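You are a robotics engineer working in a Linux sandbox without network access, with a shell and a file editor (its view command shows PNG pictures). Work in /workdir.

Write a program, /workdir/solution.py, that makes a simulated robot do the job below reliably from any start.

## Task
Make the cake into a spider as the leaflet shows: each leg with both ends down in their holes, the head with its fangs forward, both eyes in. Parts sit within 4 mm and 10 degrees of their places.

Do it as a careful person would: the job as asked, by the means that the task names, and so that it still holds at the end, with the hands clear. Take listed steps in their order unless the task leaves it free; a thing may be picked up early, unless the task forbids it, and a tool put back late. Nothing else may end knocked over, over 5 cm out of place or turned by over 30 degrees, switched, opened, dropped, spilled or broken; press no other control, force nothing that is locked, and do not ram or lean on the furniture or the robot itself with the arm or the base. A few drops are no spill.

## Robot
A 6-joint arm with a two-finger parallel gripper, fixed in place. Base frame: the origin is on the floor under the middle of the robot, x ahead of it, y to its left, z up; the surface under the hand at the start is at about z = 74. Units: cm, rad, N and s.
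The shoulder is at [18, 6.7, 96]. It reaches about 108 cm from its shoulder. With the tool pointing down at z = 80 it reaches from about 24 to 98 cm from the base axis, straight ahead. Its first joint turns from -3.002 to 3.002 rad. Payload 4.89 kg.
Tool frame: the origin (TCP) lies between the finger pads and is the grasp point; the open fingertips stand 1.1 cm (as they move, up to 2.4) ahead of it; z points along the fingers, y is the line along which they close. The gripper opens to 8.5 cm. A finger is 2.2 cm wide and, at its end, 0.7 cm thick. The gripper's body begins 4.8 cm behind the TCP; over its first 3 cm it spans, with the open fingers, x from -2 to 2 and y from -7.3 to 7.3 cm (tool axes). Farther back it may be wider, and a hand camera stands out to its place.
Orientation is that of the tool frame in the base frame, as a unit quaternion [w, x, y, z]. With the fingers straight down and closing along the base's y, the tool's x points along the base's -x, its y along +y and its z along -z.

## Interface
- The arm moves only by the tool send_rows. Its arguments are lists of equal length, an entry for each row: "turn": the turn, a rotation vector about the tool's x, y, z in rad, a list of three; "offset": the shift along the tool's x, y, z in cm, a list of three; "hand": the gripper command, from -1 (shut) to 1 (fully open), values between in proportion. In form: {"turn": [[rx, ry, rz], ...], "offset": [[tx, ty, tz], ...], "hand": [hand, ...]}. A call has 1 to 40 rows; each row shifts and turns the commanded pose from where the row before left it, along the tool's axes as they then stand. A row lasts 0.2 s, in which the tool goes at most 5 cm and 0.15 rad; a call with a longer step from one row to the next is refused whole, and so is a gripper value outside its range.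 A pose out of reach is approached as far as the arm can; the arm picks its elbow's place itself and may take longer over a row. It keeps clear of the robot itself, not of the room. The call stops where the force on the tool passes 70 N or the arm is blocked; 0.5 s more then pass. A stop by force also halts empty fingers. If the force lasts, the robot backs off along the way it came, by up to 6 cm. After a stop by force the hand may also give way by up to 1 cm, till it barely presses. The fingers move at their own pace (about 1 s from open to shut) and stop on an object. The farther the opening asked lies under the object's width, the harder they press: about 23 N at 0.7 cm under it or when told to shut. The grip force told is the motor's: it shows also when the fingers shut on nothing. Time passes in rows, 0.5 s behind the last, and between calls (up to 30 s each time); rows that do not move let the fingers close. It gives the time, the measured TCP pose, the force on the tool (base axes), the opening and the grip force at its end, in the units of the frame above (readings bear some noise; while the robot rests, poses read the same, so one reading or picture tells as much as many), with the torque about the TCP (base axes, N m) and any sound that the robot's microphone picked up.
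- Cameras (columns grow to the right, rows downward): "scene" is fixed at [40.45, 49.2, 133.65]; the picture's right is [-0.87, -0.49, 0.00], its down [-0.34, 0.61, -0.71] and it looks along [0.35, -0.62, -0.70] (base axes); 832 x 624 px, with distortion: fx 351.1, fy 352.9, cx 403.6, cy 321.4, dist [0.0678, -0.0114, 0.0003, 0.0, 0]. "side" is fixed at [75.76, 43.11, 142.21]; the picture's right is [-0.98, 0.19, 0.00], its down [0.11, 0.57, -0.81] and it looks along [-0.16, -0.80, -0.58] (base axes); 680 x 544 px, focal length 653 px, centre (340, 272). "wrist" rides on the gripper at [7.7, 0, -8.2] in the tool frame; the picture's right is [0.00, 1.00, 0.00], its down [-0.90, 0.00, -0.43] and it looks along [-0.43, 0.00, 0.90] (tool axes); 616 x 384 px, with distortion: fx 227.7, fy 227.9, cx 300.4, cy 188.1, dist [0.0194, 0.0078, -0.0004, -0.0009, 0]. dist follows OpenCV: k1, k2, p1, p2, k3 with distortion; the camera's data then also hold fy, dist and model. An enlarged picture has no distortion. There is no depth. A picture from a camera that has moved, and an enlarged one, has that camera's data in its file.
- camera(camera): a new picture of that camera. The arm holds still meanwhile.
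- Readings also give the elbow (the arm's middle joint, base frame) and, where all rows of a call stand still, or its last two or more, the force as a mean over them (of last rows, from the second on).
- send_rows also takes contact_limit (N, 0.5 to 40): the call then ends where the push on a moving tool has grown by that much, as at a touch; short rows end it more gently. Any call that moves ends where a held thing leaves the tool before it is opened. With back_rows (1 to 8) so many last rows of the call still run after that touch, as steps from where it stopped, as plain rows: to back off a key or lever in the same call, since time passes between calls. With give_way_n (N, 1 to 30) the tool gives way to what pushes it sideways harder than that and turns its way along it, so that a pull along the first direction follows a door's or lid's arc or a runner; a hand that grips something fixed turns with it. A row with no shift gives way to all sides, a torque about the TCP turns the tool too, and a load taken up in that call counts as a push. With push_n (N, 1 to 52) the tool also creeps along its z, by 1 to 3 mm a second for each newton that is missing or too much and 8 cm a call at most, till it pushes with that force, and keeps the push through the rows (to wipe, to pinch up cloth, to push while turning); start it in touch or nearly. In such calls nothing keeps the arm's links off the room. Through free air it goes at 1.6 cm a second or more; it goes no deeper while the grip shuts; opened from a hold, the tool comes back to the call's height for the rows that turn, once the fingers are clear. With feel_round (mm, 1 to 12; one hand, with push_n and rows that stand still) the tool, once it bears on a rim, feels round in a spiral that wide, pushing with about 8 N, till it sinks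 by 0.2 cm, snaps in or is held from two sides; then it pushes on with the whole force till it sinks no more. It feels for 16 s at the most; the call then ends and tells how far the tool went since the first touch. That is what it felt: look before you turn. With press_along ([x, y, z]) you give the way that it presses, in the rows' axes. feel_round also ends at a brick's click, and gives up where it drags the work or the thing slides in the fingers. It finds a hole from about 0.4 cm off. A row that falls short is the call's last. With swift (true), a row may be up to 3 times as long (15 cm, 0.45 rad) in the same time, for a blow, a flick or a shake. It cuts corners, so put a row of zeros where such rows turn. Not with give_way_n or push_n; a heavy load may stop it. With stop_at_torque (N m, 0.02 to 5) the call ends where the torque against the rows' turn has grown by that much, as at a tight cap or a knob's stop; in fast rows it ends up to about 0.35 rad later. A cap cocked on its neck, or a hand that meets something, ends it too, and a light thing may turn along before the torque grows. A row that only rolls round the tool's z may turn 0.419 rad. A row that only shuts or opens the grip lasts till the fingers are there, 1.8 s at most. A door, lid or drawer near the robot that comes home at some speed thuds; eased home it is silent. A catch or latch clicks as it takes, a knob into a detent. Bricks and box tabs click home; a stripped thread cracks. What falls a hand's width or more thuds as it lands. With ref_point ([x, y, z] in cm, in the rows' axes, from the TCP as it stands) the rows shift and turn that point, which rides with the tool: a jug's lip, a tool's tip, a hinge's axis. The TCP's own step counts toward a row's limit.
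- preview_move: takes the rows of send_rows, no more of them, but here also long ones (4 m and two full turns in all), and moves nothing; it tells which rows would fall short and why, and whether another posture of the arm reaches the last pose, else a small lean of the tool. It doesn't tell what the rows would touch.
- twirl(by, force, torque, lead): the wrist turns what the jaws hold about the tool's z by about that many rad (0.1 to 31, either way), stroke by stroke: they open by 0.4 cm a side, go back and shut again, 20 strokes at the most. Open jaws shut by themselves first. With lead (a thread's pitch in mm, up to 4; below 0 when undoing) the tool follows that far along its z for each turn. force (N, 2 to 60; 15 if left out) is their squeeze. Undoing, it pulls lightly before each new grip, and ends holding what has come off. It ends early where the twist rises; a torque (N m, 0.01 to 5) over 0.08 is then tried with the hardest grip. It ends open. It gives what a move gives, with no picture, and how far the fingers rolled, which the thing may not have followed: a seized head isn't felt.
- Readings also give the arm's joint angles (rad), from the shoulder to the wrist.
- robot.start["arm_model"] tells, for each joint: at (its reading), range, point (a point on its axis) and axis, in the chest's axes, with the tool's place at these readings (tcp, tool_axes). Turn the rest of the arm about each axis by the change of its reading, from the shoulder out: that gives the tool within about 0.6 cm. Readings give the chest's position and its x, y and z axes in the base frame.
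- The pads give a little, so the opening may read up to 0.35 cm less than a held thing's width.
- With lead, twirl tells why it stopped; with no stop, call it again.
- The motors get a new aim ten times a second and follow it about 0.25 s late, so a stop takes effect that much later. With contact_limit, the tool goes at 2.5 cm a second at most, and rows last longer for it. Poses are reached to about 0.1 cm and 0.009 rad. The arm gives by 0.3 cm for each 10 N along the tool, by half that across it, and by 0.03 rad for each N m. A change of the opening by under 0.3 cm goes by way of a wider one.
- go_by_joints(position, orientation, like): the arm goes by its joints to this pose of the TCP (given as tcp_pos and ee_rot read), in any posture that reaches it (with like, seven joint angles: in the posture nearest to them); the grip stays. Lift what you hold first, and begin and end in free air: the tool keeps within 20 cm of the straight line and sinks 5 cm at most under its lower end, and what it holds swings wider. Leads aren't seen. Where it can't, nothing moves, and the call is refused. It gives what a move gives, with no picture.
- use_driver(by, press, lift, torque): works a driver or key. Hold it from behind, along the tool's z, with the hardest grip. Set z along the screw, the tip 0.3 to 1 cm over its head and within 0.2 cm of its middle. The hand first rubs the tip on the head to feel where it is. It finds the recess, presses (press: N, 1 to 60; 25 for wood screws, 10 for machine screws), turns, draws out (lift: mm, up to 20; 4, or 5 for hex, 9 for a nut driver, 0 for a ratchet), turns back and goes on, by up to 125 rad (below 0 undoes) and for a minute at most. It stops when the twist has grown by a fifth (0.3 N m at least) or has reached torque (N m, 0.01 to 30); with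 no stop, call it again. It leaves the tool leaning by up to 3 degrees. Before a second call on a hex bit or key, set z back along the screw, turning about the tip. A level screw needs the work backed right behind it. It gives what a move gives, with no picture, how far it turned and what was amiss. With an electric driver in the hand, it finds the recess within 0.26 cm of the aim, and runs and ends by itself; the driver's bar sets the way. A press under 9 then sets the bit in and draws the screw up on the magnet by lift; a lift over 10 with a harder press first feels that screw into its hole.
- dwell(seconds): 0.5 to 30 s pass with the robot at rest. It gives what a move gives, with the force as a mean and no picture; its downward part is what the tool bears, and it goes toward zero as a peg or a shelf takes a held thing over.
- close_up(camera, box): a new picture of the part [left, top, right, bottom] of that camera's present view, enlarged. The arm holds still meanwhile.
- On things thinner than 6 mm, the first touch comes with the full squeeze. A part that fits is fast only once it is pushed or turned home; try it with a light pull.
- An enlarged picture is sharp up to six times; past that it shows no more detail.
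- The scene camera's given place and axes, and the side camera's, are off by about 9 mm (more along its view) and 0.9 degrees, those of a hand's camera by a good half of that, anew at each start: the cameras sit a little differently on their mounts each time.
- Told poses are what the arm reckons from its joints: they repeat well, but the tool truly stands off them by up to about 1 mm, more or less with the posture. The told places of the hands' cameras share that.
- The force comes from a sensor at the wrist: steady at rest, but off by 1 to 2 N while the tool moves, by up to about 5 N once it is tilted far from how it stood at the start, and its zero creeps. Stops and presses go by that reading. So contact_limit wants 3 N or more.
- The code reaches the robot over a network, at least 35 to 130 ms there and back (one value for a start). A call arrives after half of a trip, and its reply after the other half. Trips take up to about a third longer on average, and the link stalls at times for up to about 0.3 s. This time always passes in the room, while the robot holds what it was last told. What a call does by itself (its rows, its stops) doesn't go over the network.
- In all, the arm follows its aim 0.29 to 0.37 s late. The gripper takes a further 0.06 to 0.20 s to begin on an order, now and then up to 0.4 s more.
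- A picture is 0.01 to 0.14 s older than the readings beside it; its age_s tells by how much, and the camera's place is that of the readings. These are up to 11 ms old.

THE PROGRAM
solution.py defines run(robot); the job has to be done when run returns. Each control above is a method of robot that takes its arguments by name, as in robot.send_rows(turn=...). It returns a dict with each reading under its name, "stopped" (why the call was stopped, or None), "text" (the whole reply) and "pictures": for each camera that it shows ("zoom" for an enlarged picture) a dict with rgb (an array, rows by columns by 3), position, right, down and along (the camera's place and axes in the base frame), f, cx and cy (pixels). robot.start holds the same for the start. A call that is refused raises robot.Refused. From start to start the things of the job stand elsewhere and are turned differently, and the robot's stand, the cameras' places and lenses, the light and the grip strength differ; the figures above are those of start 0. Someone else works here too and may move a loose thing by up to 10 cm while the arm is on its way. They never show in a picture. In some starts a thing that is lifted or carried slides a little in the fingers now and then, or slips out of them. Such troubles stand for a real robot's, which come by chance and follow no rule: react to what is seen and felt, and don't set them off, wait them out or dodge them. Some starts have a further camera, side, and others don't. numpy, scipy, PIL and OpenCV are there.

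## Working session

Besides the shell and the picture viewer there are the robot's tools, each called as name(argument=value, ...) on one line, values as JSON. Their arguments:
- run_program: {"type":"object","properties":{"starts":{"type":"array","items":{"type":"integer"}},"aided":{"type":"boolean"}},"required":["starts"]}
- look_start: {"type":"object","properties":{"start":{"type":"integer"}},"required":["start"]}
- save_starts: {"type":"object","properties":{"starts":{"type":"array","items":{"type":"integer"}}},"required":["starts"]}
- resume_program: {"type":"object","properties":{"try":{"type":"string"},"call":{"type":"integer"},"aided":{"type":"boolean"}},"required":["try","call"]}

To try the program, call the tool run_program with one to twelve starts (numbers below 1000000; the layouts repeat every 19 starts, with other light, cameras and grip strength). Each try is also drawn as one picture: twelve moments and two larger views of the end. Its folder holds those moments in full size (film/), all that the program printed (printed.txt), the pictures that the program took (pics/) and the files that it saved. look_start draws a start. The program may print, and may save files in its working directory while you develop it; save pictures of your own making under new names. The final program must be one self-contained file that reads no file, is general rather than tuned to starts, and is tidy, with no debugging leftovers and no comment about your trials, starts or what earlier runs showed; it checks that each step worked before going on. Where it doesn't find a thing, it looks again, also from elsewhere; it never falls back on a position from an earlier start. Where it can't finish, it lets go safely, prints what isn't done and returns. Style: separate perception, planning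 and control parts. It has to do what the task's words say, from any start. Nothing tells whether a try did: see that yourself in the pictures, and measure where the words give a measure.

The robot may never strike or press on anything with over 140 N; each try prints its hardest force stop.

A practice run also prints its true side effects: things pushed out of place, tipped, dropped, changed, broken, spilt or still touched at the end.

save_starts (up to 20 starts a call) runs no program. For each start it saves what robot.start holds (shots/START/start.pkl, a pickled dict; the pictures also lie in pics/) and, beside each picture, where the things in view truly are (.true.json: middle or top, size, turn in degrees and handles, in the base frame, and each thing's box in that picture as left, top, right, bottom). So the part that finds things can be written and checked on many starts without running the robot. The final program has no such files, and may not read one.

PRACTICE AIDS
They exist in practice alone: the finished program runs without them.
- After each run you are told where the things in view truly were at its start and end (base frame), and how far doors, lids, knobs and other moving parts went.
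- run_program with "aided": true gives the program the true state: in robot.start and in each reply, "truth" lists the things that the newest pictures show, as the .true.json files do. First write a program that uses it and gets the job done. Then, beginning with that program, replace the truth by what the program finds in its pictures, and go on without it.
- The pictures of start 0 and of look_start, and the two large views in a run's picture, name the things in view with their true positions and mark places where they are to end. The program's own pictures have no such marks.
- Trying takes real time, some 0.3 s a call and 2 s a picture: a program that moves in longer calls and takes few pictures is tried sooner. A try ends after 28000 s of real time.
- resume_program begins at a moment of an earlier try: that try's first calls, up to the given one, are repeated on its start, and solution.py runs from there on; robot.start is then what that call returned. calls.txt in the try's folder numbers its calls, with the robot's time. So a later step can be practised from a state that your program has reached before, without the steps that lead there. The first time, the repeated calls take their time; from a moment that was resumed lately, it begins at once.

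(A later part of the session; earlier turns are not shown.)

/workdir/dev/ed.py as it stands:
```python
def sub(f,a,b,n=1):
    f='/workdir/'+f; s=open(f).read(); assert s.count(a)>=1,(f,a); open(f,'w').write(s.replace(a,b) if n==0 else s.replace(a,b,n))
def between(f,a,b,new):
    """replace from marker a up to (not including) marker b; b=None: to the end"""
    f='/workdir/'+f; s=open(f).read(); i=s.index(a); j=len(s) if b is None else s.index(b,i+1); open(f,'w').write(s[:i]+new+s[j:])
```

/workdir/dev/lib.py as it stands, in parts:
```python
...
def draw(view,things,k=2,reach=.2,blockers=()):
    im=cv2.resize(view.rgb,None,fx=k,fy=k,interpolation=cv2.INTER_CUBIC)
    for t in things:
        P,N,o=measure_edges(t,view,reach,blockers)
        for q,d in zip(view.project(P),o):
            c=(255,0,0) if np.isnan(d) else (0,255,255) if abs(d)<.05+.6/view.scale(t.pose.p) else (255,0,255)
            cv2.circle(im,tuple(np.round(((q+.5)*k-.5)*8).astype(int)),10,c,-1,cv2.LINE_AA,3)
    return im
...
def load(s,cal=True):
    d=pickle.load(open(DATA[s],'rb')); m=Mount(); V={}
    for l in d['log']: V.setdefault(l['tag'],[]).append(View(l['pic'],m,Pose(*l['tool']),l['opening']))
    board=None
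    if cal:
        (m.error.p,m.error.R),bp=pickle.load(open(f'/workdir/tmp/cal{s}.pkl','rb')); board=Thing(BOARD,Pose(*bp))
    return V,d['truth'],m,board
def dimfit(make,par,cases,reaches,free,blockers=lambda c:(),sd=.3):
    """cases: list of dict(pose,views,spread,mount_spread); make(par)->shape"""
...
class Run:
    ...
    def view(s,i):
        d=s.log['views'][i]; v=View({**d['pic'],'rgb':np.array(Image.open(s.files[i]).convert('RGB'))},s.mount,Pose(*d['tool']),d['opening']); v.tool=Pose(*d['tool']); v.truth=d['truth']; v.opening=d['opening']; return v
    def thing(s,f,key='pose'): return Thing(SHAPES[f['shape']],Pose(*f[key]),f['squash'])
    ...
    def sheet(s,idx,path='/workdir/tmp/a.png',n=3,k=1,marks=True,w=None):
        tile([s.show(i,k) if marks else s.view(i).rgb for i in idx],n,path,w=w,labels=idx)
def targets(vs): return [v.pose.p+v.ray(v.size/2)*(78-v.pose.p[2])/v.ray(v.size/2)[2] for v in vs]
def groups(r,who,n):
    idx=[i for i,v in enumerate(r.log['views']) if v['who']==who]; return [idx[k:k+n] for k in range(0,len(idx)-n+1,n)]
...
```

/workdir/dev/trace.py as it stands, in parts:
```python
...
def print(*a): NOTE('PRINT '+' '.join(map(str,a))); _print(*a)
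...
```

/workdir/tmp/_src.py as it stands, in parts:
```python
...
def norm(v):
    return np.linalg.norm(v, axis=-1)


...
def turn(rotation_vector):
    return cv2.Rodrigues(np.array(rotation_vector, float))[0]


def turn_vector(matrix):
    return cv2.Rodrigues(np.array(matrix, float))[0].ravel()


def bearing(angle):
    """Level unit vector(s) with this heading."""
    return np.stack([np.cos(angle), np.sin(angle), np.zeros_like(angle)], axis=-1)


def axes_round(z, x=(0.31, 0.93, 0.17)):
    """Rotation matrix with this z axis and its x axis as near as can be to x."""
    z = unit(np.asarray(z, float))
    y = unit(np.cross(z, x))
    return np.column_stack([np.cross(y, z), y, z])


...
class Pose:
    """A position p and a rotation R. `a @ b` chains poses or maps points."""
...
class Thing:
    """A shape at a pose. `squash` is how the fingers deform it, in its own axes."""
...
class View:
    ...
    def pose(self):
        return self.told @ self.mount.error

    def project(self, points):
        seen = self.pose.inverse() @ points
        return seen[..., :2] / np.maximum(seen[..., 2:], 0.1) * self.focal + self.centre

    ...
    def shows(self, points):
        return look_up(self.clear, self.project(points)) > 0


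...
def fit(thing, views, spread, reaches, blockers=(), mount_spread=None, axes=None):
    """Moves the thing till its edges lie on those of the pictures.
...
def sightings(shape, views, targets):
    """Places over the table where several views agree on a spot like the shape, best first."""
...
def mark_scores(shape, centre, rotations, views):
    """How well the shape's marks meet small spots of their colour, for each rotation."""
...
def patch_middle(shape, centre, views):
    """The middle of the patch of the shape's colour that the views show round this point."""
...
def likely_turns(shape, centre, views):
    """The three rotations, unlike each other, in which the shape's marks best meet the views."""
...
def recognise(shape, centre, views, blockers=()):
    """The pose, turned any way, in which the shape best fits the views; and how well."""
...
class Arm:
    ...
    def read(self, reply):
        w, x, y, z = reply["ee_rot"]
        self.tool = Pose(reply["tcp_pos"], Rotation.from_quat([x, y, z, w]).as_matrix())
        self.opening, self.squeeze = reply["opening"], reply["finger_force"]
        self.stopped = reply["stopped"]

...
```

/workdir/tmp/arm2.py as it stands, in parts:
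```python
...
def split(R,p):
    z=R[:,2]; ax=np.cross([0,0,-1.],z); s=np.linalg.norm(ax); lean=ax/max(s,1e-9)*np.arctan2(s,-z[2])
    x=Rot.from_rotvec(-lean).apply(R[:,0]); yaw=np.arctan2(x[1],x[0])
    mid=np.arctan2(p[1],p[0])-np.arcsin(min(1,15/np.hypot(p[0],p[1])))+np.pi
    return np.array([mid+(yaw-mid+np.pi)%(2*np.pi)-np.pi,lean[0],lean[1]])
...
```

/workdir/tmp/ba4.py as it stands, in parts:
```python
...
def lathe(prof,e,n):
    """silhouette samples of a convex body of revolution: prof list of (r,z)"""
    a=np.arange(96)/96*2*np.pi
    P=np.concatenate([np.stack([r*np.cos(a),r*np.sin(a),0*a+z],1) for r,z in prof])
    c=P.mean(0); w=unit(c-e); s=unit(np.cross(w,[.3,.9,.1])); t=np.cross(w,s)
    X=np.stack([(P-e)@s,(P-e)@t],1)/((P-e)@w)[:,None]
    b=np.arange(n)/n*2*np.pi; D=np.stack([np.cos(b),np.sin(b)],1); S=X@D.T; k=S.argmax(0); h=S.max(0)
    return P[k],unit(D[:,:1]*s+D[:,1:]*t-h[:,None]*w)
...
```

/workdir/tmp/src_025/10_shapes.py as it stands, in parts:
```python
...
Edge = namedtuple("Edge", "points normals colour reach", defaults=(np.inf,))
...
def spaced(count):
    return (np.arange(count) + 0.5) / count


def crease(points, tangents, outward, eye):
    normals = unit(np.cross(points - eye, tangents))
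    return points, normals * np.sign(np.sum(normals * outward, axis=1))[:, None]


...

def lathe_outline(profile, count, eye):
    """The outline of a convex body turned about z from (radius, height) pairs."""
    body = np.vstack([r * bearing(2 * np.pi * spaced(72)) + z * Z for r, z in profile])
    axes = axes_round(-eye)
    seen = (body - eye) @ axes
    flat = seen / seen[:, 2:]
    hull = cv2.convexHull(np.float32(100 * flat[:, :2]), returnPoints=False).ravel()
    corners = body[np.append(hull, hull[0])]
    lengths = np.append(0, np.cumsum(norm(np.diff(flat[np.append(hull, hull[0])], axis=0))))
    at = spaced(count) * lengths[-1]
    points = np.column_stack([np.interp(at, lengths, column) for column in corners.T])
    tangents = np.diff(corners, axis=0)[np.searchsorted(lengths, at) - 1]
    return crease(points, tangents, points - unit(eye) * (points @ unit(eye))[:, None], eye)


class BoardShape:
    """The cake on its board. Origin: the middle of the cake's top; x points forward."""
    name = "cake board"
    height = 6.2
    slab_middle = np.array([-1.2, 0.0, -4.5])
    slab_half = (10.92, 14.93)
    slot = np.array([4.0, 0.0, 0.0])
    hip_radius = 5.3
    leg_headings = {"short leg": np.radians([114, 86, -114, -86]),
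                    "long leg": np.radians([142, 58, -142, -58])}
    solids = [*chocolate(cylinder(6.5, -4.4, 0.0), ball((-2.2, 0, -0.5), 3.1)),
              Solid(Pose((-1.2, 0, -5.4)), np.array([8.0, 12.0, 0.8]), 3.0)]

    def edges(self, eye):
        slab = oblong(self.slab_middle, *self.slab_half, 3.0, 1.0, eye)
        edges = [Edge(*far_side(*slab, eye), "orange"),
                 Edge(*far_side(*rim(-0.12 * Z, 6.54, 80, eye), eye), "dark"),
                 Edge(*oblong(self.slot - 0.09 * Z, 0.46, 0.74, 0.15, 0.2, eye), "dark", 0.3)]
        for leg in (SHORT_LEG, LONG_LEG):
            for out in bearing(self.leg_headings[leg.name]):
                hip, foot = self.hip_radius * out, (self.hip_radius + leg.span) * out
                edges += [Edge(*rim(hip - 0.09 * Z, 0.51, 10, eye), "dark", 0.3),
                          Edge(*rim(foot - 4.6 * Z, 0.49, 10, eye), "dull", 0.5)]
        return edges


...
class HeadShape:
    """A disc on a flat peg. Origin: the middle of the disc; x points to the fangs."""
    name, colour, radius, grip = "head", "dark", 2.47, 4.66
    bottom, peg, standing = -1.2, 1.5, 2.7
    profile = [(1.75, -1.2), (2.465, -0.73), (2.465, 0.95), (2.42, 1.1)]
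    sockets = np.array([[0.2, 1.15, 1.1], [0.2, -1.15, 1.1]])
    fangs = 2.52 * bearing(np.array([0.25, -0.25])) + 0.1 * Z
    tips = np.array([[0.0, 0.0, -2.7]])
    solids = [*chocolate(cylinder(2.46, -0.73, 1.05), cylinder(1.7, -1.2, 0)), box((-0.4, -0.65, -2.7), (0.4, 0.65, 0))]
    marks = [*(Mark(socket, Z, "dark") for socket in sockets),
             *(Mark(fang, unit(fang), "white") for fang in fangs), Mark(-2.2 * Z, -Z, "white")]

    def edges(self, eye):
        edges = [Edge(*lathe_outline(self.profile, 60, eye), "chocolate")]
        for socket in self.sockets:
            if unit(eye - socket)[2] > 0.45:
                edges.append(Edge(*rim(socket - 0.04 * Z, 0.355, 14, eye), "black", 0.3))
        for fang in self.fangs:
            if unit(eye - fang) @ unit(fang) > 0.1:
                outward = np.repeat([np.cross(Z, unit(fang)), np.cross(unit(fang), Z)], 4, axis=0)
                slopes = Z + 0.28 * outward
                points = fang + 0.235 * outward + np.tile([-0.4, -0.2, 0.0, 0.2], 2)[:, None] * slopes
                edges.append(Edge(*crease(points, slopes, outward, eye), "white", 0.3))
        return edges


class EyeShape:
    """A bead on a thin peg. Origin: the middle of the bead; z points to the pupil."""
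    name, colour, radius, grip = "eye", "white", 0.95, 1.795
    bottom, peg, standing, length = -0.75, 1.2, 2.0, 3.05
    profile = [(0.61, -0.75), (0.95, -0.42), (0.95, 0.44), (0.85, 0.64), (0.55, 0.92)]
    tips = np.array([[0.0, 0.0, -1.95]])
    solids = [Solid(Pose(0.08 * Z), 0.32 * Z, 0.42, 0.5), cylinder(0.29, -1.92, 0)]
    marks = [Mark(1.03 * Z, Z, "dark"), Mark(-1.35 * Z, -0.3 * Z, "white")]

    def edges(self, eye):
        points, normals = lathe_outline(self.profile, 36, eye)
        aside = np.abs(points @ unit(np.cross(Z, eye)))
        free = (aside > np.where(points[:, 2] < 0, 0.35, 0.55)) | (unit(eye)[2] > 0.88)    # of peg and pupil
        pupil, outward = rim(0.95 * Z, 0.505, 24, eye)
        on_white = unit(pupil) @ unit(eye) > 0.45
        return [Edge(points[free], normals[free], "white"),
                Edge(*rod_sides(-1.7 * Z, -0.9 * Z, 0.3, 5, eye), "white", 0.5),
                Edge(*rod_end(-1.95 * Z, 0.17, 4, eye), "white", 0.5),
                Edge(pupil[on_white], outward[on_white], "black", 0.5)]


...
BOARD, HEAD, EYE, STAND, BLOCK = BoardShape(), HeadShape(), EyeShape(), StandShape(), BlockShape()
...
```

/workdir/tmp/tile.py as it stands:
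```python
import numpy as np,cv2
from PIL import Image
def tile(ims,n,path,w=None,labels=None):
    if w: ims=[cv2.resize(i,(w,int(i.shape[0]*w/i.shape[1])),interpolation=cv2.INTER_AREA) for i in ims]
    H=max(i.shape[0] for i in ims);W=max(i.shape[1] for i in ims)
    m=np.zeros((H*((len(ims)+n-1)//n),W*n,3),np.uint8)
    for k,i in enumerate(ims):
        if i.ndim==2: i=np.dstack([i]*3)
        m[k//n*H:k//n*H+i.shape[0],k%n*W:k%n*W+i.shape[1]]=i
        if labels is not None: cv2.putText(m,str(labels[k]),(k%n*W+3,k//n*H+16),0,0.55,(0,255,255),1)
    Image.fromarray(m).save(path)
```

```bash
cd /workdir; cat dev/trace.py; cat dev/brief.py
```

```text
# ---- dev tracing
import pickle, time, sys
LOG=dict(views=[],fits=[],sends=[]); TR={'truth':[],'t':0}
_look=HandCamera.look
def look(self,target,radius):
    rb=self.robot
    class R:
        def close_up(s,**k):
            r=rb.close_up(**k); TR['truth']=r.get('truth',[]); TR['pic']={k:v for k,v in r['pictures']['zoom'].items() if k!='rgb'}; return r
    self.robot=R()
    try: v=_look(self,target,radius)
    finally: self.robot=rb
    v.index=len(LOG['views']); v.truth=TR['truth']
    LOG['views'].append(dict(pic=TR['pic'],tool=(self.arm.tool.p,self.arm.tool.R),opening=self.arm.opening,truth=TR['truth'],call=len(LOG['sends'])+len(LOG['views'])+1,who=sys._getframe(1).f_code.co_name))
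    return v
HandCamera.look=look
_fit=fit
def fit(thing,views,spread,reaches,blockers=(),mount_spread=None,**kw):
    p0=thing.pose; q=_fit(thing,views,spread,reaches,blockers,mount_spread,**kw); who=sys._getframe(1).f_code.co_name
    if who not in('recognise','attempt','candidates'):
        m=views[0].mount.error
        LOG['fits'].append(dict(who=who,shape=thing.shape.name,views=[getattr(v,'index',-1) for v in views],prior=(p0.p,p0.R),pose=(thing.pose.p,thing.pose.R),squash=thing.squash,q=q,spread=spread,reaches=reaches,mount=(m.p,m.R),blockers=[(b.pose.p,b.pose.R,b.half,b.radius,b.fillet,b.dark) for b in blockers]))
        d=p0.step_to(thing.pose)
        NOTE(f"  fit {who} {thing.shape.name} v{getattr(views[0],'index',-1)} q={q:.2f} d={np.round(d[:3],2)} r={np.round(np.degrees(d[3:]),1)}")
    return q
_fih=fit_in_hand
def fit_in_hand(thing,view,tool,blockers,closely):
    p0=thing.pose; q=_fih(thing,view,tool,blockers,closely); m=view.mount.error
    LOG['fits'].append(dict(who='fit_in_hand',shape=thing.shape.name,views=[view.index],prior=(p0.p,p0.R),pose=(thing.pose.p,thing.pose.R),squash=thing.squash,q=q,spread=None,reaches=(.12,),mount=(m.p,m.R),blockers=[(b.pose.p,b.pose.R,b.half,b.radius,b.fillet,b.dark) for b in blockers]))
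    d=p0.step_to(thing.pose)
    NOTE(f"  held {thing.shape.name} v{view.index} q={q:.2f} d={np.round(d[:3],2)} r={np.round(np.degrees(d[3:]),1)} z={thing.pose.p[2]:.2f}")
    return q
LINES=[]
def NOTE(s): LINES.append(s)
_send=Arm.send
def send(self,steps,**o):
    rb=self.robot
    class R:
        Refused=rb.Refused
        def send_rows(s,**k):
            r=rb.send_rows(**k); TR['t']=r['t']; TR['f']=r['ft_force']; LOG['sends'].append(dict(t=r['t'],tcp=r['tcp_pos'],f=r['ft_force'],stopped=r['stopped'],opening=r['opening'],squeeze=r['finger_force'],text=r['text'] if 'sound' in r['text'] or 'heard' in r['text'] else ''))
            if r['stopped']: NOTE(f"  STOP call {len(LOG['sends'])+len(LOG['views'])} {r['stopped'][:90]} f={r['ft_force']} sq={r['finger_force']}")
            if r.get('sound'): NOTE(f"  SOUND {r['sound']}")
            return r
    self.robot=R()
    try: return _send(self,steps,**o)
    finally: self.robot=rb
Arm.send=send
def wrap(cls,name,fmt):
    f=getattr(cls,name)
    def g(self,*a,**k):
        r=f(self,*a,**k); NOTE(fmt(self,r,*a,**k)); return r
    setattr(cls,name,g)
wrap(Arm,"creep",lambda s,r,goal,*a,**k:f"  creep{a} left={np.round(s.tool.p-goal.p,2)} rot={np.degrees(norm(s.tool.step_to(goal)[3:])):.1f} f={TR['f']} sq={s.squeeze}")
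wrap(Arm,'set_opening',lambda s,r,o:f"  opening {o:.2f} -> {s.opening} sq={s.squeeze} f={TR.get('f')}")
wrap(Arm,'mean_squeeze',lambda s,r:f"  mean squeeze {r:.2f}")
wrap(Fitter,'lower',lambda s,r,seat,c,stir:f"  lower drop={s.plan_landing(c.pose@seat.pose)[1]:.1f} stir={stir} ok={r} off={np.round(s.part.pose.p-(c.pose@seat.pose).p,2)}")
wrap(Lookout,'survey',lambda s,r:"survey: "+'; '.join(f"{p.shape.name} {np.round(p.pose.p,1)} t{np.degrees(p.pose.tilt):.0f}" for p in s.scene.loose)+f" stand={s.scene.stand is not None}")
wrap(Lookout,'inspect',lambda s,r,p:f"inspect: {p.shape.name} {np.round(p.pose.p,2)} t{np.degrees(p.pose.tilt):.0f}")
_tr=Fitter.transfer
def transfer(self,part,seat,plan):
    NOTE(f"== {seat.label} t={TR['t']} call={len(LOG['sends'])+len(LOG['views'])} from {np.round(part.pose.p,1)} lean={np.degrees(angle_between(plan.tool.R[:,2],-Z)):.0f}")
    return _tr(self,part,seat,plan)
Fitter.transfer=transfer
_sh=Fitter.shift
def shift(self,part,hold,rest):
    NOTE(f"== shift {part.shape.name} t={TR['t']} call={len(LOG['sends'])+len(LOG['views'])} from {np.round(part.pose.p,1)} to {np.round(rest.p,1)} tilt {np.degrees(rest.tilt):.0f} lean={np.degrees(angle_between((rest@hold.tool).R[:,2],-Z)):.0f}")
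    return _sh(self,part,hold,rest)
Fitter.shift=shift
_bare=is_bare
def is_bare(view,spot,radius):
    r=_bare(view,spot,radius); NOTE(f"NOTE bare v{view.index} {np.round(spot)} {r}"); return r
_print=print
def print(*a): NOTE('PRINT '+' '.join(map(str,a))); _print(*a)
_run=run
def run(robot):
    np.set_printoptions(suppress=True,linewidth=200)
    try: _run(robot)
    finally:
        NOTE(f"end t={TR['t']} cpu={time.process_time():.0f}")
        open('trace.txt','w').write('\n'.join(LINES)+'\n'); pickle.dump(LOG,open('log.pkl','wb'))
"""condensed trace: python dev/brief.py 020_start2 [from-pattern]"""
import sys,re,glob
for name in sys.argv[1:]:
  for d in sorted(glob.glob(f'/workdir/runs/{name}')):
    out=[];cur=''
    for l in open(d+'/trace.txt').read().split('\n'):
        nums=lambda s:[float(x) for x in re.findall(r'-?\d+\.?\d*',s)]
        if l.startswith('=='):
            m=re.match(r'== (.*) t=(\d+).*call=(\d+).*lean=(\d+)',l); out.append('%s t%s c%s L%s:'%(''.join(w[0] for w in m[1].split()).upper(),m[2],m[3],m[4]))
        elif l.startswith('  held'):
            m=re.match(r'  held .* v(\d+) q=(\S+) d=(\[.*?\]) r=(\[.*?\])',l); q=float(m[2]); dd=nums(m[3]); r=nums(m[4])
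            big=max(map(abs,dd))>.15 or max(map(abs,r))>2.5
            out[-1]+=f" h{q*100:.0f}"+(f"(v{m[1]} {','.join('%.1f'%x for x in dd)} r{','.join('%.0f'%x for x in r)})" if big or q<.6 else '')
        elif l.startswith('  fit confirm') or l.startswith('  fit watch_place'):
            m=re.match(r'  fit (.).* v(\d+) q=(\S+) d=(\[.*?\])',l); q=float(m[3]); dd=nums(m[4])
            if q<.7 or max(map(abs,dd))>.15: out[-1]+=f" {m[1]}{q*100:.0f}(v{m[2]} {','.join('%.1f'%x for x in dd)})"
        elif l.startswith('  fit review'):
            m=re.match(r'  fit review (.*) v(\d+) q=(\S+) d=(\[.*?\]) r=(\[.*?\])',l); q=float(m[3]); dd=nums(m[4]); r=nums(m[5])
            if q<.7 or max(map(abs,dd))>.25 or max(map(abs,r[:2]))>4: out.append(f"  review {m[1]} v{m[2]} q{q} {dd} {r}")
        elif l.startswith('  lower'): out[-1]+=(' OK' if 'ok=True' in l else ' NO'+re.sub(r'\s+',' ',l.split('off=')[1]))+('' if 'drop=0.0' in l else 'd'+l.split('drop=')[1][:3])
        elif 'mean squeeze' in l: out[-1]+=' F'+l.split()[-1]
        elif l.startswith('  STOP'): out[-1]+=' SLIP' if 'left the tool' in l else ' stop'
        elif l.startswith('  SOUND'): out[-1]+=' <'+l[8:50]+'>'
        elif l.startswith('survey'):
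            its=l[8:].split('; '); out.append(f"  survey {sum('leg' in i and 't0' in i for i in its)} legs; "+'; '.join(re.sub(r'\s+',' ',i) for i in its if not('leg' in i and 't0' in i)))
        elif l.startswith(('PRINT','inspect','end','NOTE')): out.append('  '+l)
    print('#####',d.split('/')[-1]); print('\n'.join(out))
```

```bash
cd /workdir; cat > tmp/v.py <<'E'
exec(open('dev/lib.py').read())
r=Run('031_start47')
r.sheet([66,67,68,69,70,71,72,73,74,75,76,89,90,91],n=4,marks=False,w=400)
for i in [66,74,75,76,77,78,79,89,90]:
    print(i,[(t['name'],t['centre'],t.get('tilt'),t.get('yaw')) for t in r.log['views'][i]['truth'] if 'head' in t['name']])
print([t for t in r.log['views'][66]['truth'] if 'head' in t['name']])
E
python tmp/v.py; sed -n 245,275p runs/031_start47/calls.txt | cut -c1-200
```

```text
66 [('chocolate spider head', [50.2, -57.9, 75.9], 0, -173.0)]
74 [('chocolate spider head', [50.2, -57.9, 75.9], 0, -173.0)]
75 [('chocolate spider head', [50.2, -58.0, 78.4], 0, -173.0)]
76 [('chocolate spider head', [26.4, -61.9, 75.9], 180, 82.0)]
77 [('chocolate spider head', [26.4, -61.9, 75.9], 180, 82.0)]
78 [('chocolate spider head', [26.4, -61.9, 75.9], 180, 82.0)]
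79 [('chocolate spider head', [26.4, -61.9, 75.9], 180, 82.0)]
89 [('chocolate spider head', [26.4, -61.9, 75.9], 180, 82.0)]
90 [('chocolate spider head', [26.4, -61.9, 75.9], 180, 82.0)]
[{'name': 'chocolate spider head', 'centre': [50.2, -57.9, 75.9], 'size': [5.0, 5.0, 3.8], 'yaw': -173.0, 'tilt': 0, 'foot_top_z': [74.0, 77.8]}]
245 443.5 s close_up
246 446.0 s send_rows
247 446.1 s close_up
248 448.8 s send_rows
249 448.9 s close_up
250 452.1 s send_rows
251 459.6 s send_rows
252 459.7 s close_up
253 462.4 s send_rows
254 464.9 s send_rows
255 466.5 s send_rows
256 467.4 s send_rows
257 468.3 s send_rows
258 469.1 s send_rows
259 470.0 s send_rows
260 470.9 s send_rows
261 473.4 s send_rows
262 473.4 s close_up
263 481.5 s send_rows
264 481.6 s close_up
265 483.2 s send_rows
266 484.0 s send_rows
267 484.9 s send_rows
268 485.8 s send_rows
269 486.6 s send_rows
270 487.5 s send_rows
271 488.4 s send_rows
272 489.2 s send_rows
273 490.1 s send_rows
274 491.0 s send_rows
275 491.8 s send_rows
```

View /workdir/tmp/a.png

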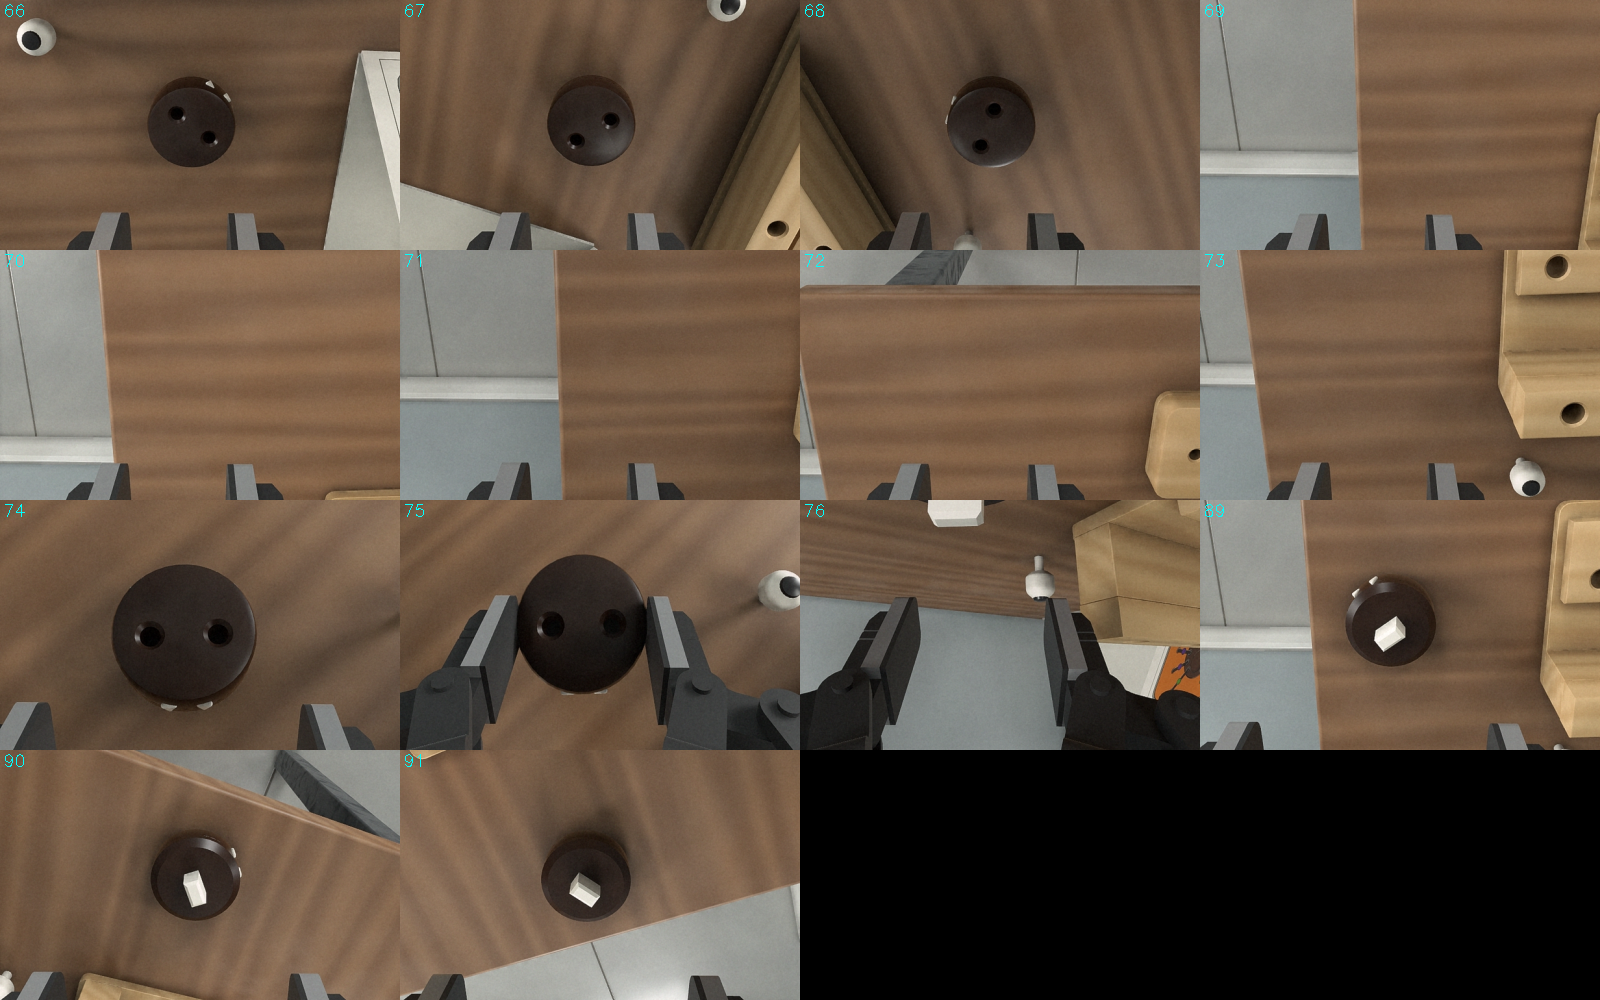

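```bash
cd /workdir; cat > tmp/v.py <<'E'
exec(open('dev/lib.py').read())
r=Run('031_start47')
ims=[]
for i in (89,90,91):
    v=r.view(i); c=v.project(np.array([26.4,-61.9,76.])).astype(int); ims.append(cv2.resize(v.rgb[max(c[1]-100,0):c[1]+100,c[0]-100:c[0]+100],(520,520),interpolation=cv2.INTER_CUBIC))
for name in sorted(glob.glob('runs/0[23]*_start*')):
    if not os.path.exists(name+'/log.pkl'): continue
    log=pickle.load(open(name+'/log.pkl','rb'))
    for f in log['fits']:
        if f['shape']=='head' and f['who']=='inspect':
            T=[t for t in log['views'][f['views'][0]]['truth'] if 'head' in t['name']]
            print(name[5:],f['views'][0],round(f['q'],2),[(t['centre'],t['tilt'],t['yaw']) for t in T])
tile(ims,3,'tmp/a.png')
E
python tmp/v.py; cat runs/031_start47/trace.txt | grep survey | head -1 | tr ';' '\n' | grep head
```

```text
021_start11 65 0.47 [([20.3, -60.9, 75.9], 0, -107.0)]
021_start2 65 0.92 [([37.2, -63.2, 75.9], 0, 49.0)]
025_start19 65 0.72 [([46.2, -43.6, 75.8], 45, 17.0)]
025_start22 65 0.47 [([24.7, -65.2, 75.9], 0, -133.0)]
025_start23 65 0.31 [([38.1, -40.0, 75.7], 44, 43.0)]
025_start25 66 0.92 [([33.8, -71.5, 75.9], 0, 66.0)]
025_start26 71 0.9 [([24.3, -47.2, 75.7], 44, 83.0)]
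025_start27 83 0.47 [([23.0, -68.9, 75.9], 0, 63.0)]
025_start29 65 0.81 [([28.5, -39.7, 75.9], 0, 118.0)]
025_start30 66 0.9 [([20.3, -60.9, 75.9], 0, -107.0)]
025_start30 82 0.92 [([13.9, -66.4, 75.8], 45, -93.0)]
025_start31 67 0.61 [([27.2, -68.7, 75.9], 0, -121.0)]
025_start32 65 0.93 [([29.4, -51.6, 76.7], 0, -142.0)]
027_start11 68 0.47 [([20.3, -60.9, 75.9], 0, -107.0)]
027_start2 97 0.93 [([37.2, -63.2, 75.9], 0, 49.0)]
027_start30 65 0.5 [([20.3, -60.9, 75.9], 0, -107.0)]
027_start33 65 0.95 [([20.9, -53.0, 76.7], 0, -138.0)]
027_start34 64 0.92 [([29.4, -59.7, 76.7], 0, -117.0)]
027_start36 67 0.0 [([31.4, -70.1, 75.7], 44, 122.0)]
027_start36 82 0.92 [([31.4, -70.1, 75.7], 44, 122.0)]
027_start37 66 0.91 [([36.3, -33.7, 75.8], 46, 123.0)]
027_start38 64 0.81 [([46.2, -43.6, 75.8], 45, 17.0)]
027_start39 65 0.88 [([24.7, -49.9, 75.9], 0, 23.0)]
027_start40 65 0.93 [([37.2, -63.2, 75.9], 0, 49.0)]
027_start41 66 0.92 [([24.8, -65.2, 75.9], 0, -132.0)]
031_start11 68 0.51 [([20.3, -60.9, 75.9], 0, -107.0)]
031_start35 66 0.94 [([27.6, -53.1, 75.9], 0, -141.0)]
031_start42 68 0.34 [([38.1, -40.0, 75.7], 44, 43.0)]
031_start43 67 0.91 [([16.9, -74.9, 75.9], 0, -162.0)]
031_start44 65 0.59 [([33.8, -71.5, 75.9], 0, 66.0)]
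031_start45 65 0.93 [([24.3, -47.2, 75.7], 44, 83.0)]
031_start46 64 0.48 [([23.0, -68.9, 75.9], 0, 63.0)]
031_start47 66 0.91 [([50.2, -57.9, 75.9], 0, -173.0)]
031_start47 89 0.37 [([26.4, -61.9, 75.9], 180, 82.0)]
031_start47 104 0.16 [([26.4, -61.9, 75.9], 180, 82.0)]
031_start47 131 0.26 [([26.4, -61.9, 75.9], 180, 82.0)]
031_start48 65 0.89 [([28.5, -39.7, 75.9], 0, 118.0)]
031_start49 65 0.91 [([20.3, -60.9, 75.9], 0, -107.0)]
031_start50 64 0.91 [([27.2, -68.7, 75.9], 0, -121.0)]
031_start51 64 0.94 [([29.4, -51.6, 76.7], 0, -142.0)]
 head [ 50.3 -57.9  77. ] t178
```

View /workdir/tmp/a.png

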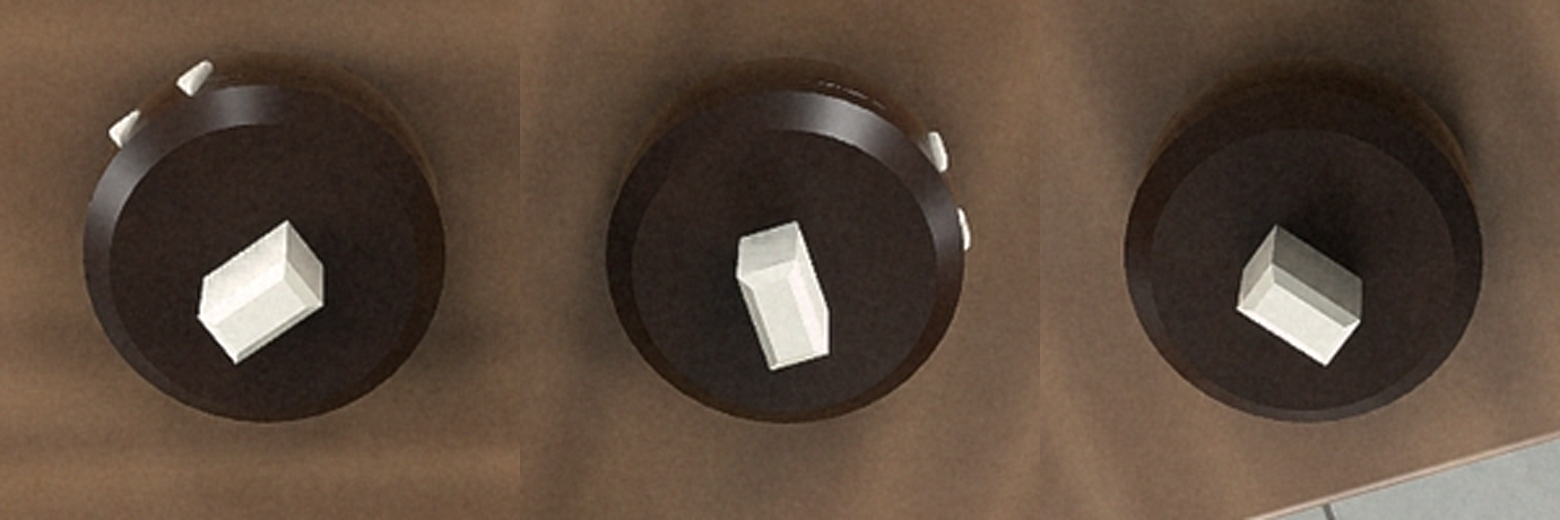

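```bash
cd /workdir; cp -r src tmp/src_031; python - <<'E'
import sys; sys.path.insert(0,'dev')
from ed import *
between('src/10_shapes.py','def lathe_outline','class BoardShape','''def lathe(*profile):
    """Points on a body turned about z from (radius, height) pairs."""
    return np.vstack([r * bearing(2 * np.pi * spaced(72)) + z * Z for r, z in profile])


def taper(*profile):
    """The corners of level rectangles, from (half x, half y, height) triples."""
    return np.array([(a * x, b * y, z) for x, y, z in profile for a, b in product((-1, 1), repeat=2)])


def outline(body, count, eye):
    """The outline of the convex body round these points."""
    middle = body.mean(axis=0)
    axes = axes_round(middle - eye)
    seen = (body - eye) @ axes
    flat = seen / seen[:, 2:]
    hull = cv2.convexHull(np.float32(100 * flat[:, :2]), returnPoints=False).ravel()
    corners = body[np.append(hull, hull[0])]
    lengths = np.append(0, np.cumsum(norm(np.diff(flat[np.append(hull, hull[0])], axis=0))))
    at = spaced(count) * lengths[-1]
    points = np.column_stack([np.interp(at, lengths, column) for column in corners.T])
    tangents = np.diff(corners, axis=0)[np.searchsorted(lengths, at) - 1]
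    return crease(points, tangents, (points - middle) @ axes[:, :2] @ axes[:, :2].T, eye)


''')
sub('src/10_shapes.py','profile = [(1.75, -1.2), (2.465, -0.73), (2.465, 0.95), (2.42, 1.1)]','disc = lathe((1.75, -1.2), (2.465, -0.73), (2.465, 0.95), (2.42, 1.1))\n    stem = taper((0.4, 0.68, -1.2), (0.4, 0.68, -2.4), (0.25, 0.63, -2.7))')
sub('src/10_shapes.py','edges = [Edge(*lathe_outline(self.profile, 60, eye), "chocolate")]','edges = [Edge(*outline(self.disc, 60, eye), "chocolate"), Edge(*outline(self.stem, 28, eye), "white")]')
sub('src/10_shapes.py','profile = [(0.61, -0.75), (0.95, -0.42), (0.95, 0.44), (0.85, 0.64), (0.55, 0.92)]','bead = lathe((0.61, -0.75), (0.95, -0.42), (0.95, 0.44), (0.85, 0.64), (0.55, 0.92))')
sub('src/10_shapes.py','lathe_outline(self.profile, 36, eye)','outline(self.bead, 36, eye)')
E
cat > tmp/v.py <<'E'
exec(open('dev/lib.py').read())
r=Run('031_start47')
def make(p):
    s=HeadShape(); s.stem=taper((p['a'],p['b'],-1.2),(p['a'],p['b'],p['z']),(p['c'],p['d'],p['e'])); return s
vs=[r.view(i) for i in (89,90,91)]
best=None
for h in np.radians([82,-98,262-180]):
  for ax in (X,Y):
    th=Thing(HEAD,Pose([26.4,-61.9,75.1],turn(h*Z)@turn(np.pi*ax))); q=fit(th,vs,[.5]*3+[.3]*3,(.6,.4,.3,.2,.15)); print(q,th.pose.p,np.degrees(th.pose.tilt))
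    if best is None or q>best[0]: best=(q,th)
th=best[1]
par=dimfit(make,dict(a=.4,b=.68,z=-2.4,c=.25,d=.63,e=-2.7),[dict(pose=th.pose,views=vs,spread=[.5]*3+[.3]*3)],(.2,.15,.1,.1,.1),['a','b','z','c','d'],sd=.1)
th=Thing(make(par),th.pose); print(fit(th,vs,[.5]*3+[.3]*3,(.2,.15)),th.pose.p,np.degrees(th.pose.tilt))
ims=[]
for v in vs:
    c=(v.project(np.array([26.4,-61.9,76.]))*3).astype(int); ims.append(draw(v,[th],3,.15)[max(c[1]-260,0):c[1]+260,c[0]-260:c[0]+260])
tile(ims,3,'tmp/a.png')
E
python tmp/v.py
```

```text
0.5590277777777778 [ 26.366 -61.909  75.405] 172.9469166378918
0.5607142857142857 [ 26.368 -61.911  75.399] 173.3749466810064
0.5607142857142857 [ 26.368 -61.911  75.399] 173.37491707997043
0.5590277777777778 [ 26.366 -61.909  75.405] 172.9358553538728
0.5555555555555556 [ 26.37  -61.906  75.4  ] 173.47187770780297
0.5714285714285714 [ 26.372 -61.911  75.394] 173.95126019075713
0.2 0.0347 0.554
0.15 0.0265 0.568
0.1 0.0235 0.564
0.1 0.0236 0.579
0.1 0.0222 0.593
{'a': (0.469, 0.029), 'b': (0.563, 0.035), 'z': (-2.344, 0.083), 'c': (0.24, 0.1), 'd': (0.436, 0.06)}
0.6142857142857143 [ 26.382 -61.908  75.394] 175.0660345785336
```

View /workdir/tmp/a.png

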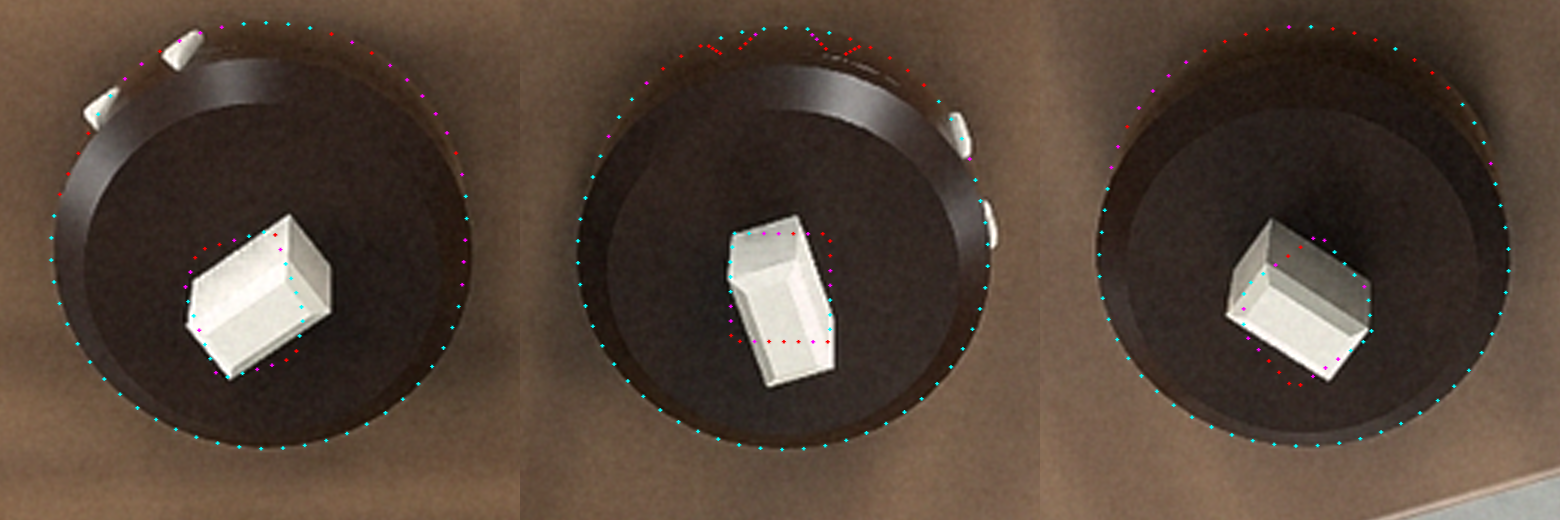

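```bash
cd /workdir; sed -i 's/for h in np.radians(\[82,-98,262-180\]):/for h in np.radians(np.arange(0,360,20)):/; s/for ax in (X,Y):/for ax in (X,):/; s/; print(q,th.pose.p,np.degrees(th.pose.tilt))$//' tmp/v.py; python tmp/v.py
```

```text
0.2 0.0221 0.812
0.15 0.0157 0.812
0.1 0.0137 0.816
0.1 0.0138 0.816
0.1 0.0138 0.812
{'a': (0.434, 0.016), 'b': (0.717, 0.021), 'z': (-2.32, 0.063), 'c': (0.275, 0.098), 'd': (0.622, 0.032)}
0.8088235294117647 [ 26.395 -61.889  75.369] 179.64851022386986
```

View /workdir/tmp/a.png

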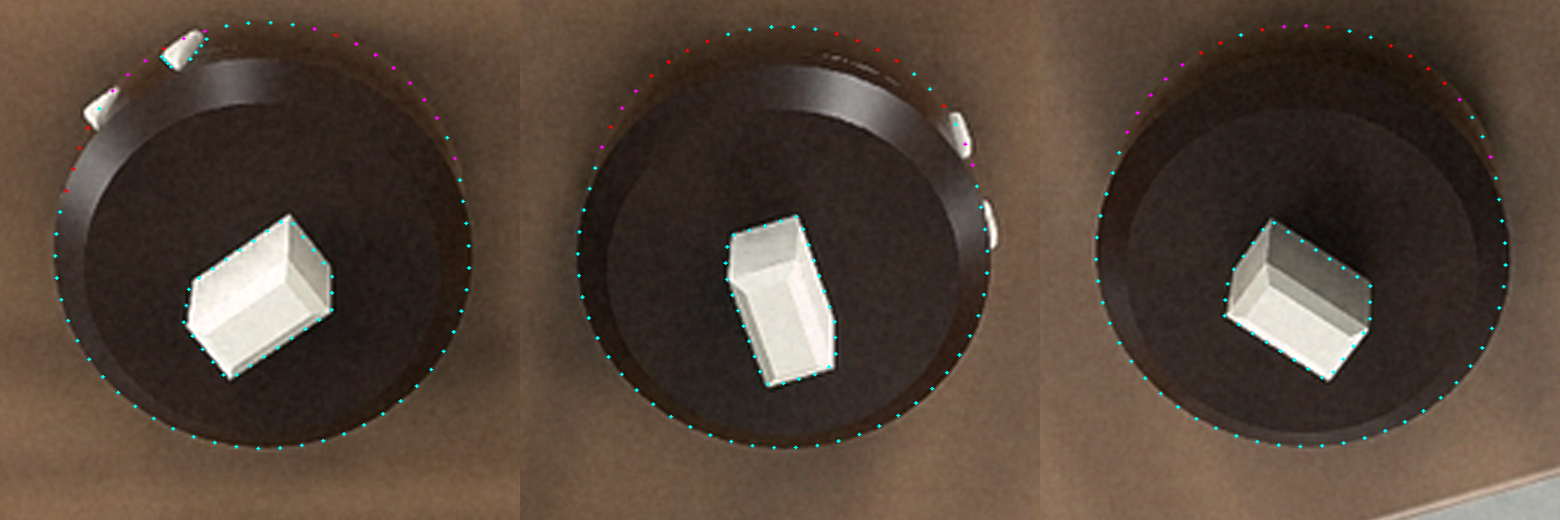

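```bash
cd /workdir; python - <<'E'
import sys; sys.path.insert(0,'dev')
from ed import *
sub('src/10_shapes.py','taper((0.4, 0.68, -1.2), (0.4, 0.68, -2.4), (0.25, 0.63, -2.7))','taper((0.42, 0.71, -1.2), (0.42, 0.71, -2.35), (0.26, 0.62, -2.7))')
E
cat > dev/t_head.py <<'E'
exec(open('dev/lib.py').read())
from multiprocessing import Pool
def true_head(r,idx):
    T=[t for i in idx for t in r.log['views'][i]['truth'] if 'head' in t['name']]
    return T[0] if T else None
def middle(th): return th.pose@(-0.8*Z)
def job(name):
    r=Run(name); out=[]
    board=r.thing([f for f in r.fits if f['shape']=='cake board' and f['who'] in('calibrate','begin')][-1])
    for g in groups(r,'survey',12):
        T=true_head(r,g)
        if T is None or T['centre'][2]>79: continue
        vs=[r.view(i) for i in g]; t0=time.time()
        S=sightings(HEAD,vs,targets(vs)); k=[i for i,(p,s) in enumerate(S) if norm(p-T['centre'])<3]
        if not k: out.append(f"S{g[0]} t{T['tilt']} MISSED"); continue
        p,s=S[k[0]]; th,q=recognise(HEAD,p,[v for v in vs if v.shows(p[None])[0]],board.solids)
        bad=abs(np.degrees(th.pose.tilt)-T['tilt'])>10 or norm(middle(th)-T['centre'])>.6
        out.append(f"S{g[0]} t{T['tilt']} #{k[0]} s{s:.1f} q{q:.2f}"+(f" BAD(t{np.degrees(th.pose.tilt):.0f} {norm(middle(th)-T['centre']):.1f})" if bad else ''))
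    for f in r.fits:
        if f['shape']=='head' and f['who']=='inspect' and f['q']>.3:
            g=f['views']; T=true_head(r,g); vs=[r.view(i) for i in g]; c=f['prior'][0]
            near=[p for p,_ in sightings(HEAD,vs,[c]*3) if norm(p-c)<7]
            th,q=max((recognise(HEAD,p,vs,board.solids) for p in near[:3] or [c]),key=lambda a:a[1])
            bad=abs(np.degrees(th.pose.tilt)-T['tilt'])>5 or norm(middle(th)-T['centre'])>.4
            fl=Thing(HEAD,th.pose@Pose(R=turn(np.pi*X))); q2=fit(fl,vs,[0.5] * 3 + [0.3] * 3, (0.6, 0.4, 0.3, 0.2, 0.15))
            out.append(f"I{g[0]} n{len(near)} q{q:.2f}/{q2:.2f}"+(f" BAD(t{np.degrees(th.pose.tilt):.0f} {norm(middle(th)-T['centre']):.1f})" if bad else ''))
    return name+' '+' | '.join(out)
names=[n.split('/')[-1] for p in sys.argv[1:] for n in sorted(glob.glob('runs/'+p))]
with Pool(2) as P:
    for l in P.imap(job,names): print(l,flush=True)
E
export OMP_NUM_THREADS=1 OPENBLAS_NUM_THREADS=1; time python dev/t_head.py '025_*' '027_*' '031_*'
```

```text
025_start19 S6 t45 #0 s2.5 q0.62 | I65 n1 q0.28/0.22 BAD(t149 0.2)
025_start22 S6 t0 #0 s1.9 q0.53 BAD(t45 0.6) | I65 n1 q0.91/0.66
025_start23 S6 t44 #0 s1.7 q0.26 BAD(t77 1.3) | I65 n1 q0.78/0.48
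025_start25 S6 t0 #0 s2.5 q0.89 | I66 n1 q0.93/0.67
025_start26 S6 t44 #3 s1.1 q0.74 | I71 n1 q0.86/0.56
025_start27 S6 t0 #0 s1.6 q0.56 BAD(t41 0.6) | S56 t0 #0 s1.0 q0.99 | I83 n1 q0.91/0.65
025_start29 S6 t0 #0 s1.4 q0.84 | I65 n1 q0.81/0.54
025_start30 S6 t0 #0 s1.5 q0.94 | S70 t45 #2 s1.0 q0.98 | I66 n1 q0.91/0.64 | I82 n1 q0.88/0.63
025_start31 S6 t0 #0 s2.1 q0.70 BAD(t18 0.4) | I67 n1 q0.91/0.70
025_start32 S6 t0 #0 s1.9 q0.94 | I65 n1 q0.94/0.67
027_start11 S7 t0 #0 s1.5 q0.48 BAD(t56 0.9) | I68 n1 q0.90/0.66
027_start2 S6 t0 #0 s2.4 q0.95 | S63 t0 #0 s2.5 q0.96 | I97 n1 q0.93/0.67
027_start30 S6 t0 #0 s1.5 q0.65 BAD(t34 0.6) | I65 n1 q0.90/0.64
027_start33 S6 t0 #0 s2.2 q0.93 | I65 n1 q0.94/0.67
027_start34 S6 t0 #0 s2.1 q0.92 | I64 n1 q0.93/0.67multiprocessing.pool.RemoteTraceback: 
"""
Traceback (most recent call last):
  File "/workdir/dev/t_head.py", line 9, in job
    board=r.thing([f for f in r.fits if f['shape']=='cake board' and f['who'] in('calibrate','begin')][-1])
                  ~~~~~~~~~~~~~~~~~~~~~~~~~~~~~~~~~~~~~~~~~~~~~~~~~~~~~~~~~~~~~~~~~~~~~~~~~~~~~~~~~~~~^^^^
IndexError: list index out of range
"""

The above exception was the direct cause of the following exception:

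Traceback (most recent call last):
  File "/workdir/dev/t_head.py", line 30, in <module>
    for l in P.imap(job,names): print(l,flush=True)
             ~~~~~~^^^^^^^^^^^
IndexError: list index out of range

real	0m12.028s
user	0m22.791s
sys	0m0.459s
```

```bash
cd /workdir; cat > tmp/v.py <<'E'
exec(open('dev/lib.py').read())
r=Run('025_start19'); vs=[r.view(i) for i in (65,66,67)]; f=[f for f in r.fits if f['shape']=='head' and f['who']=='inspect'][0]
good=r.thing(f); c=good.pose.p; print(c,np.degrees(good.pose.tilt))
S=sightings(HEAD,vs,[c]*3); print(S[0],patch_middle(HEAD,S[0][0],vs))
print(fit(good,vs,[0.5] * 3 + [0.3] * 3, (0.6, 0.4, 0.3, 0.2, 0.15)),good.pose.p,np.degrees(good.pose.tilt))
for m in (S[0][0],patch_middle(HEAD,S[0][0],vs),good.pose.p):
    R=likely_turns(HEAD,m,vs); print([round(np.degrees(norm(turn_vector(good.pose.R.T@x)))) for x in R],mark_scores(HEAD,m,np.array(R+[good.pose.R]),vs))
ims=[]
for v in vs:
    c=(v.project(good.pose.p)*2).astype(int); ims.append(draw(v,[good],2,.15)[max(c[1]-200,0):c[1]+200,c[0]-200:c[0]+200])
for col in ('dark','white'):
  for v in vs:
    c=(v.project(good.pose.p)*2).astype(int); ims.append(np.dstack([cv2.resize(np.uint8(np.clip(v.layers[(col,'spots')]*200+50,0,255)),None,fx=2,fy=2)]*3)[max(c[1]-200,0):c[1]+200,c[0]-200:c[0]+200])
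tile(ims,3,'tmp/a.png')
E
python tmp/v.py
```

```text
[ 46.71  -43.422  76.4  ] 45.210673885929694
(array([ 46.707, -43.48 ,  75.074]), np.float64(1.2880561996444244)) [ 47.16  -43.236  75.061]
0.6811594202898551 [ 46.709 -43.419  76.402] 45.15483547291246
[107, 114, 68] [ 2.197  2.04   1.925 -4.015]
[104, 114] [ 2.742  2.3   -4.231]
[3] [5.048 5.011]
```

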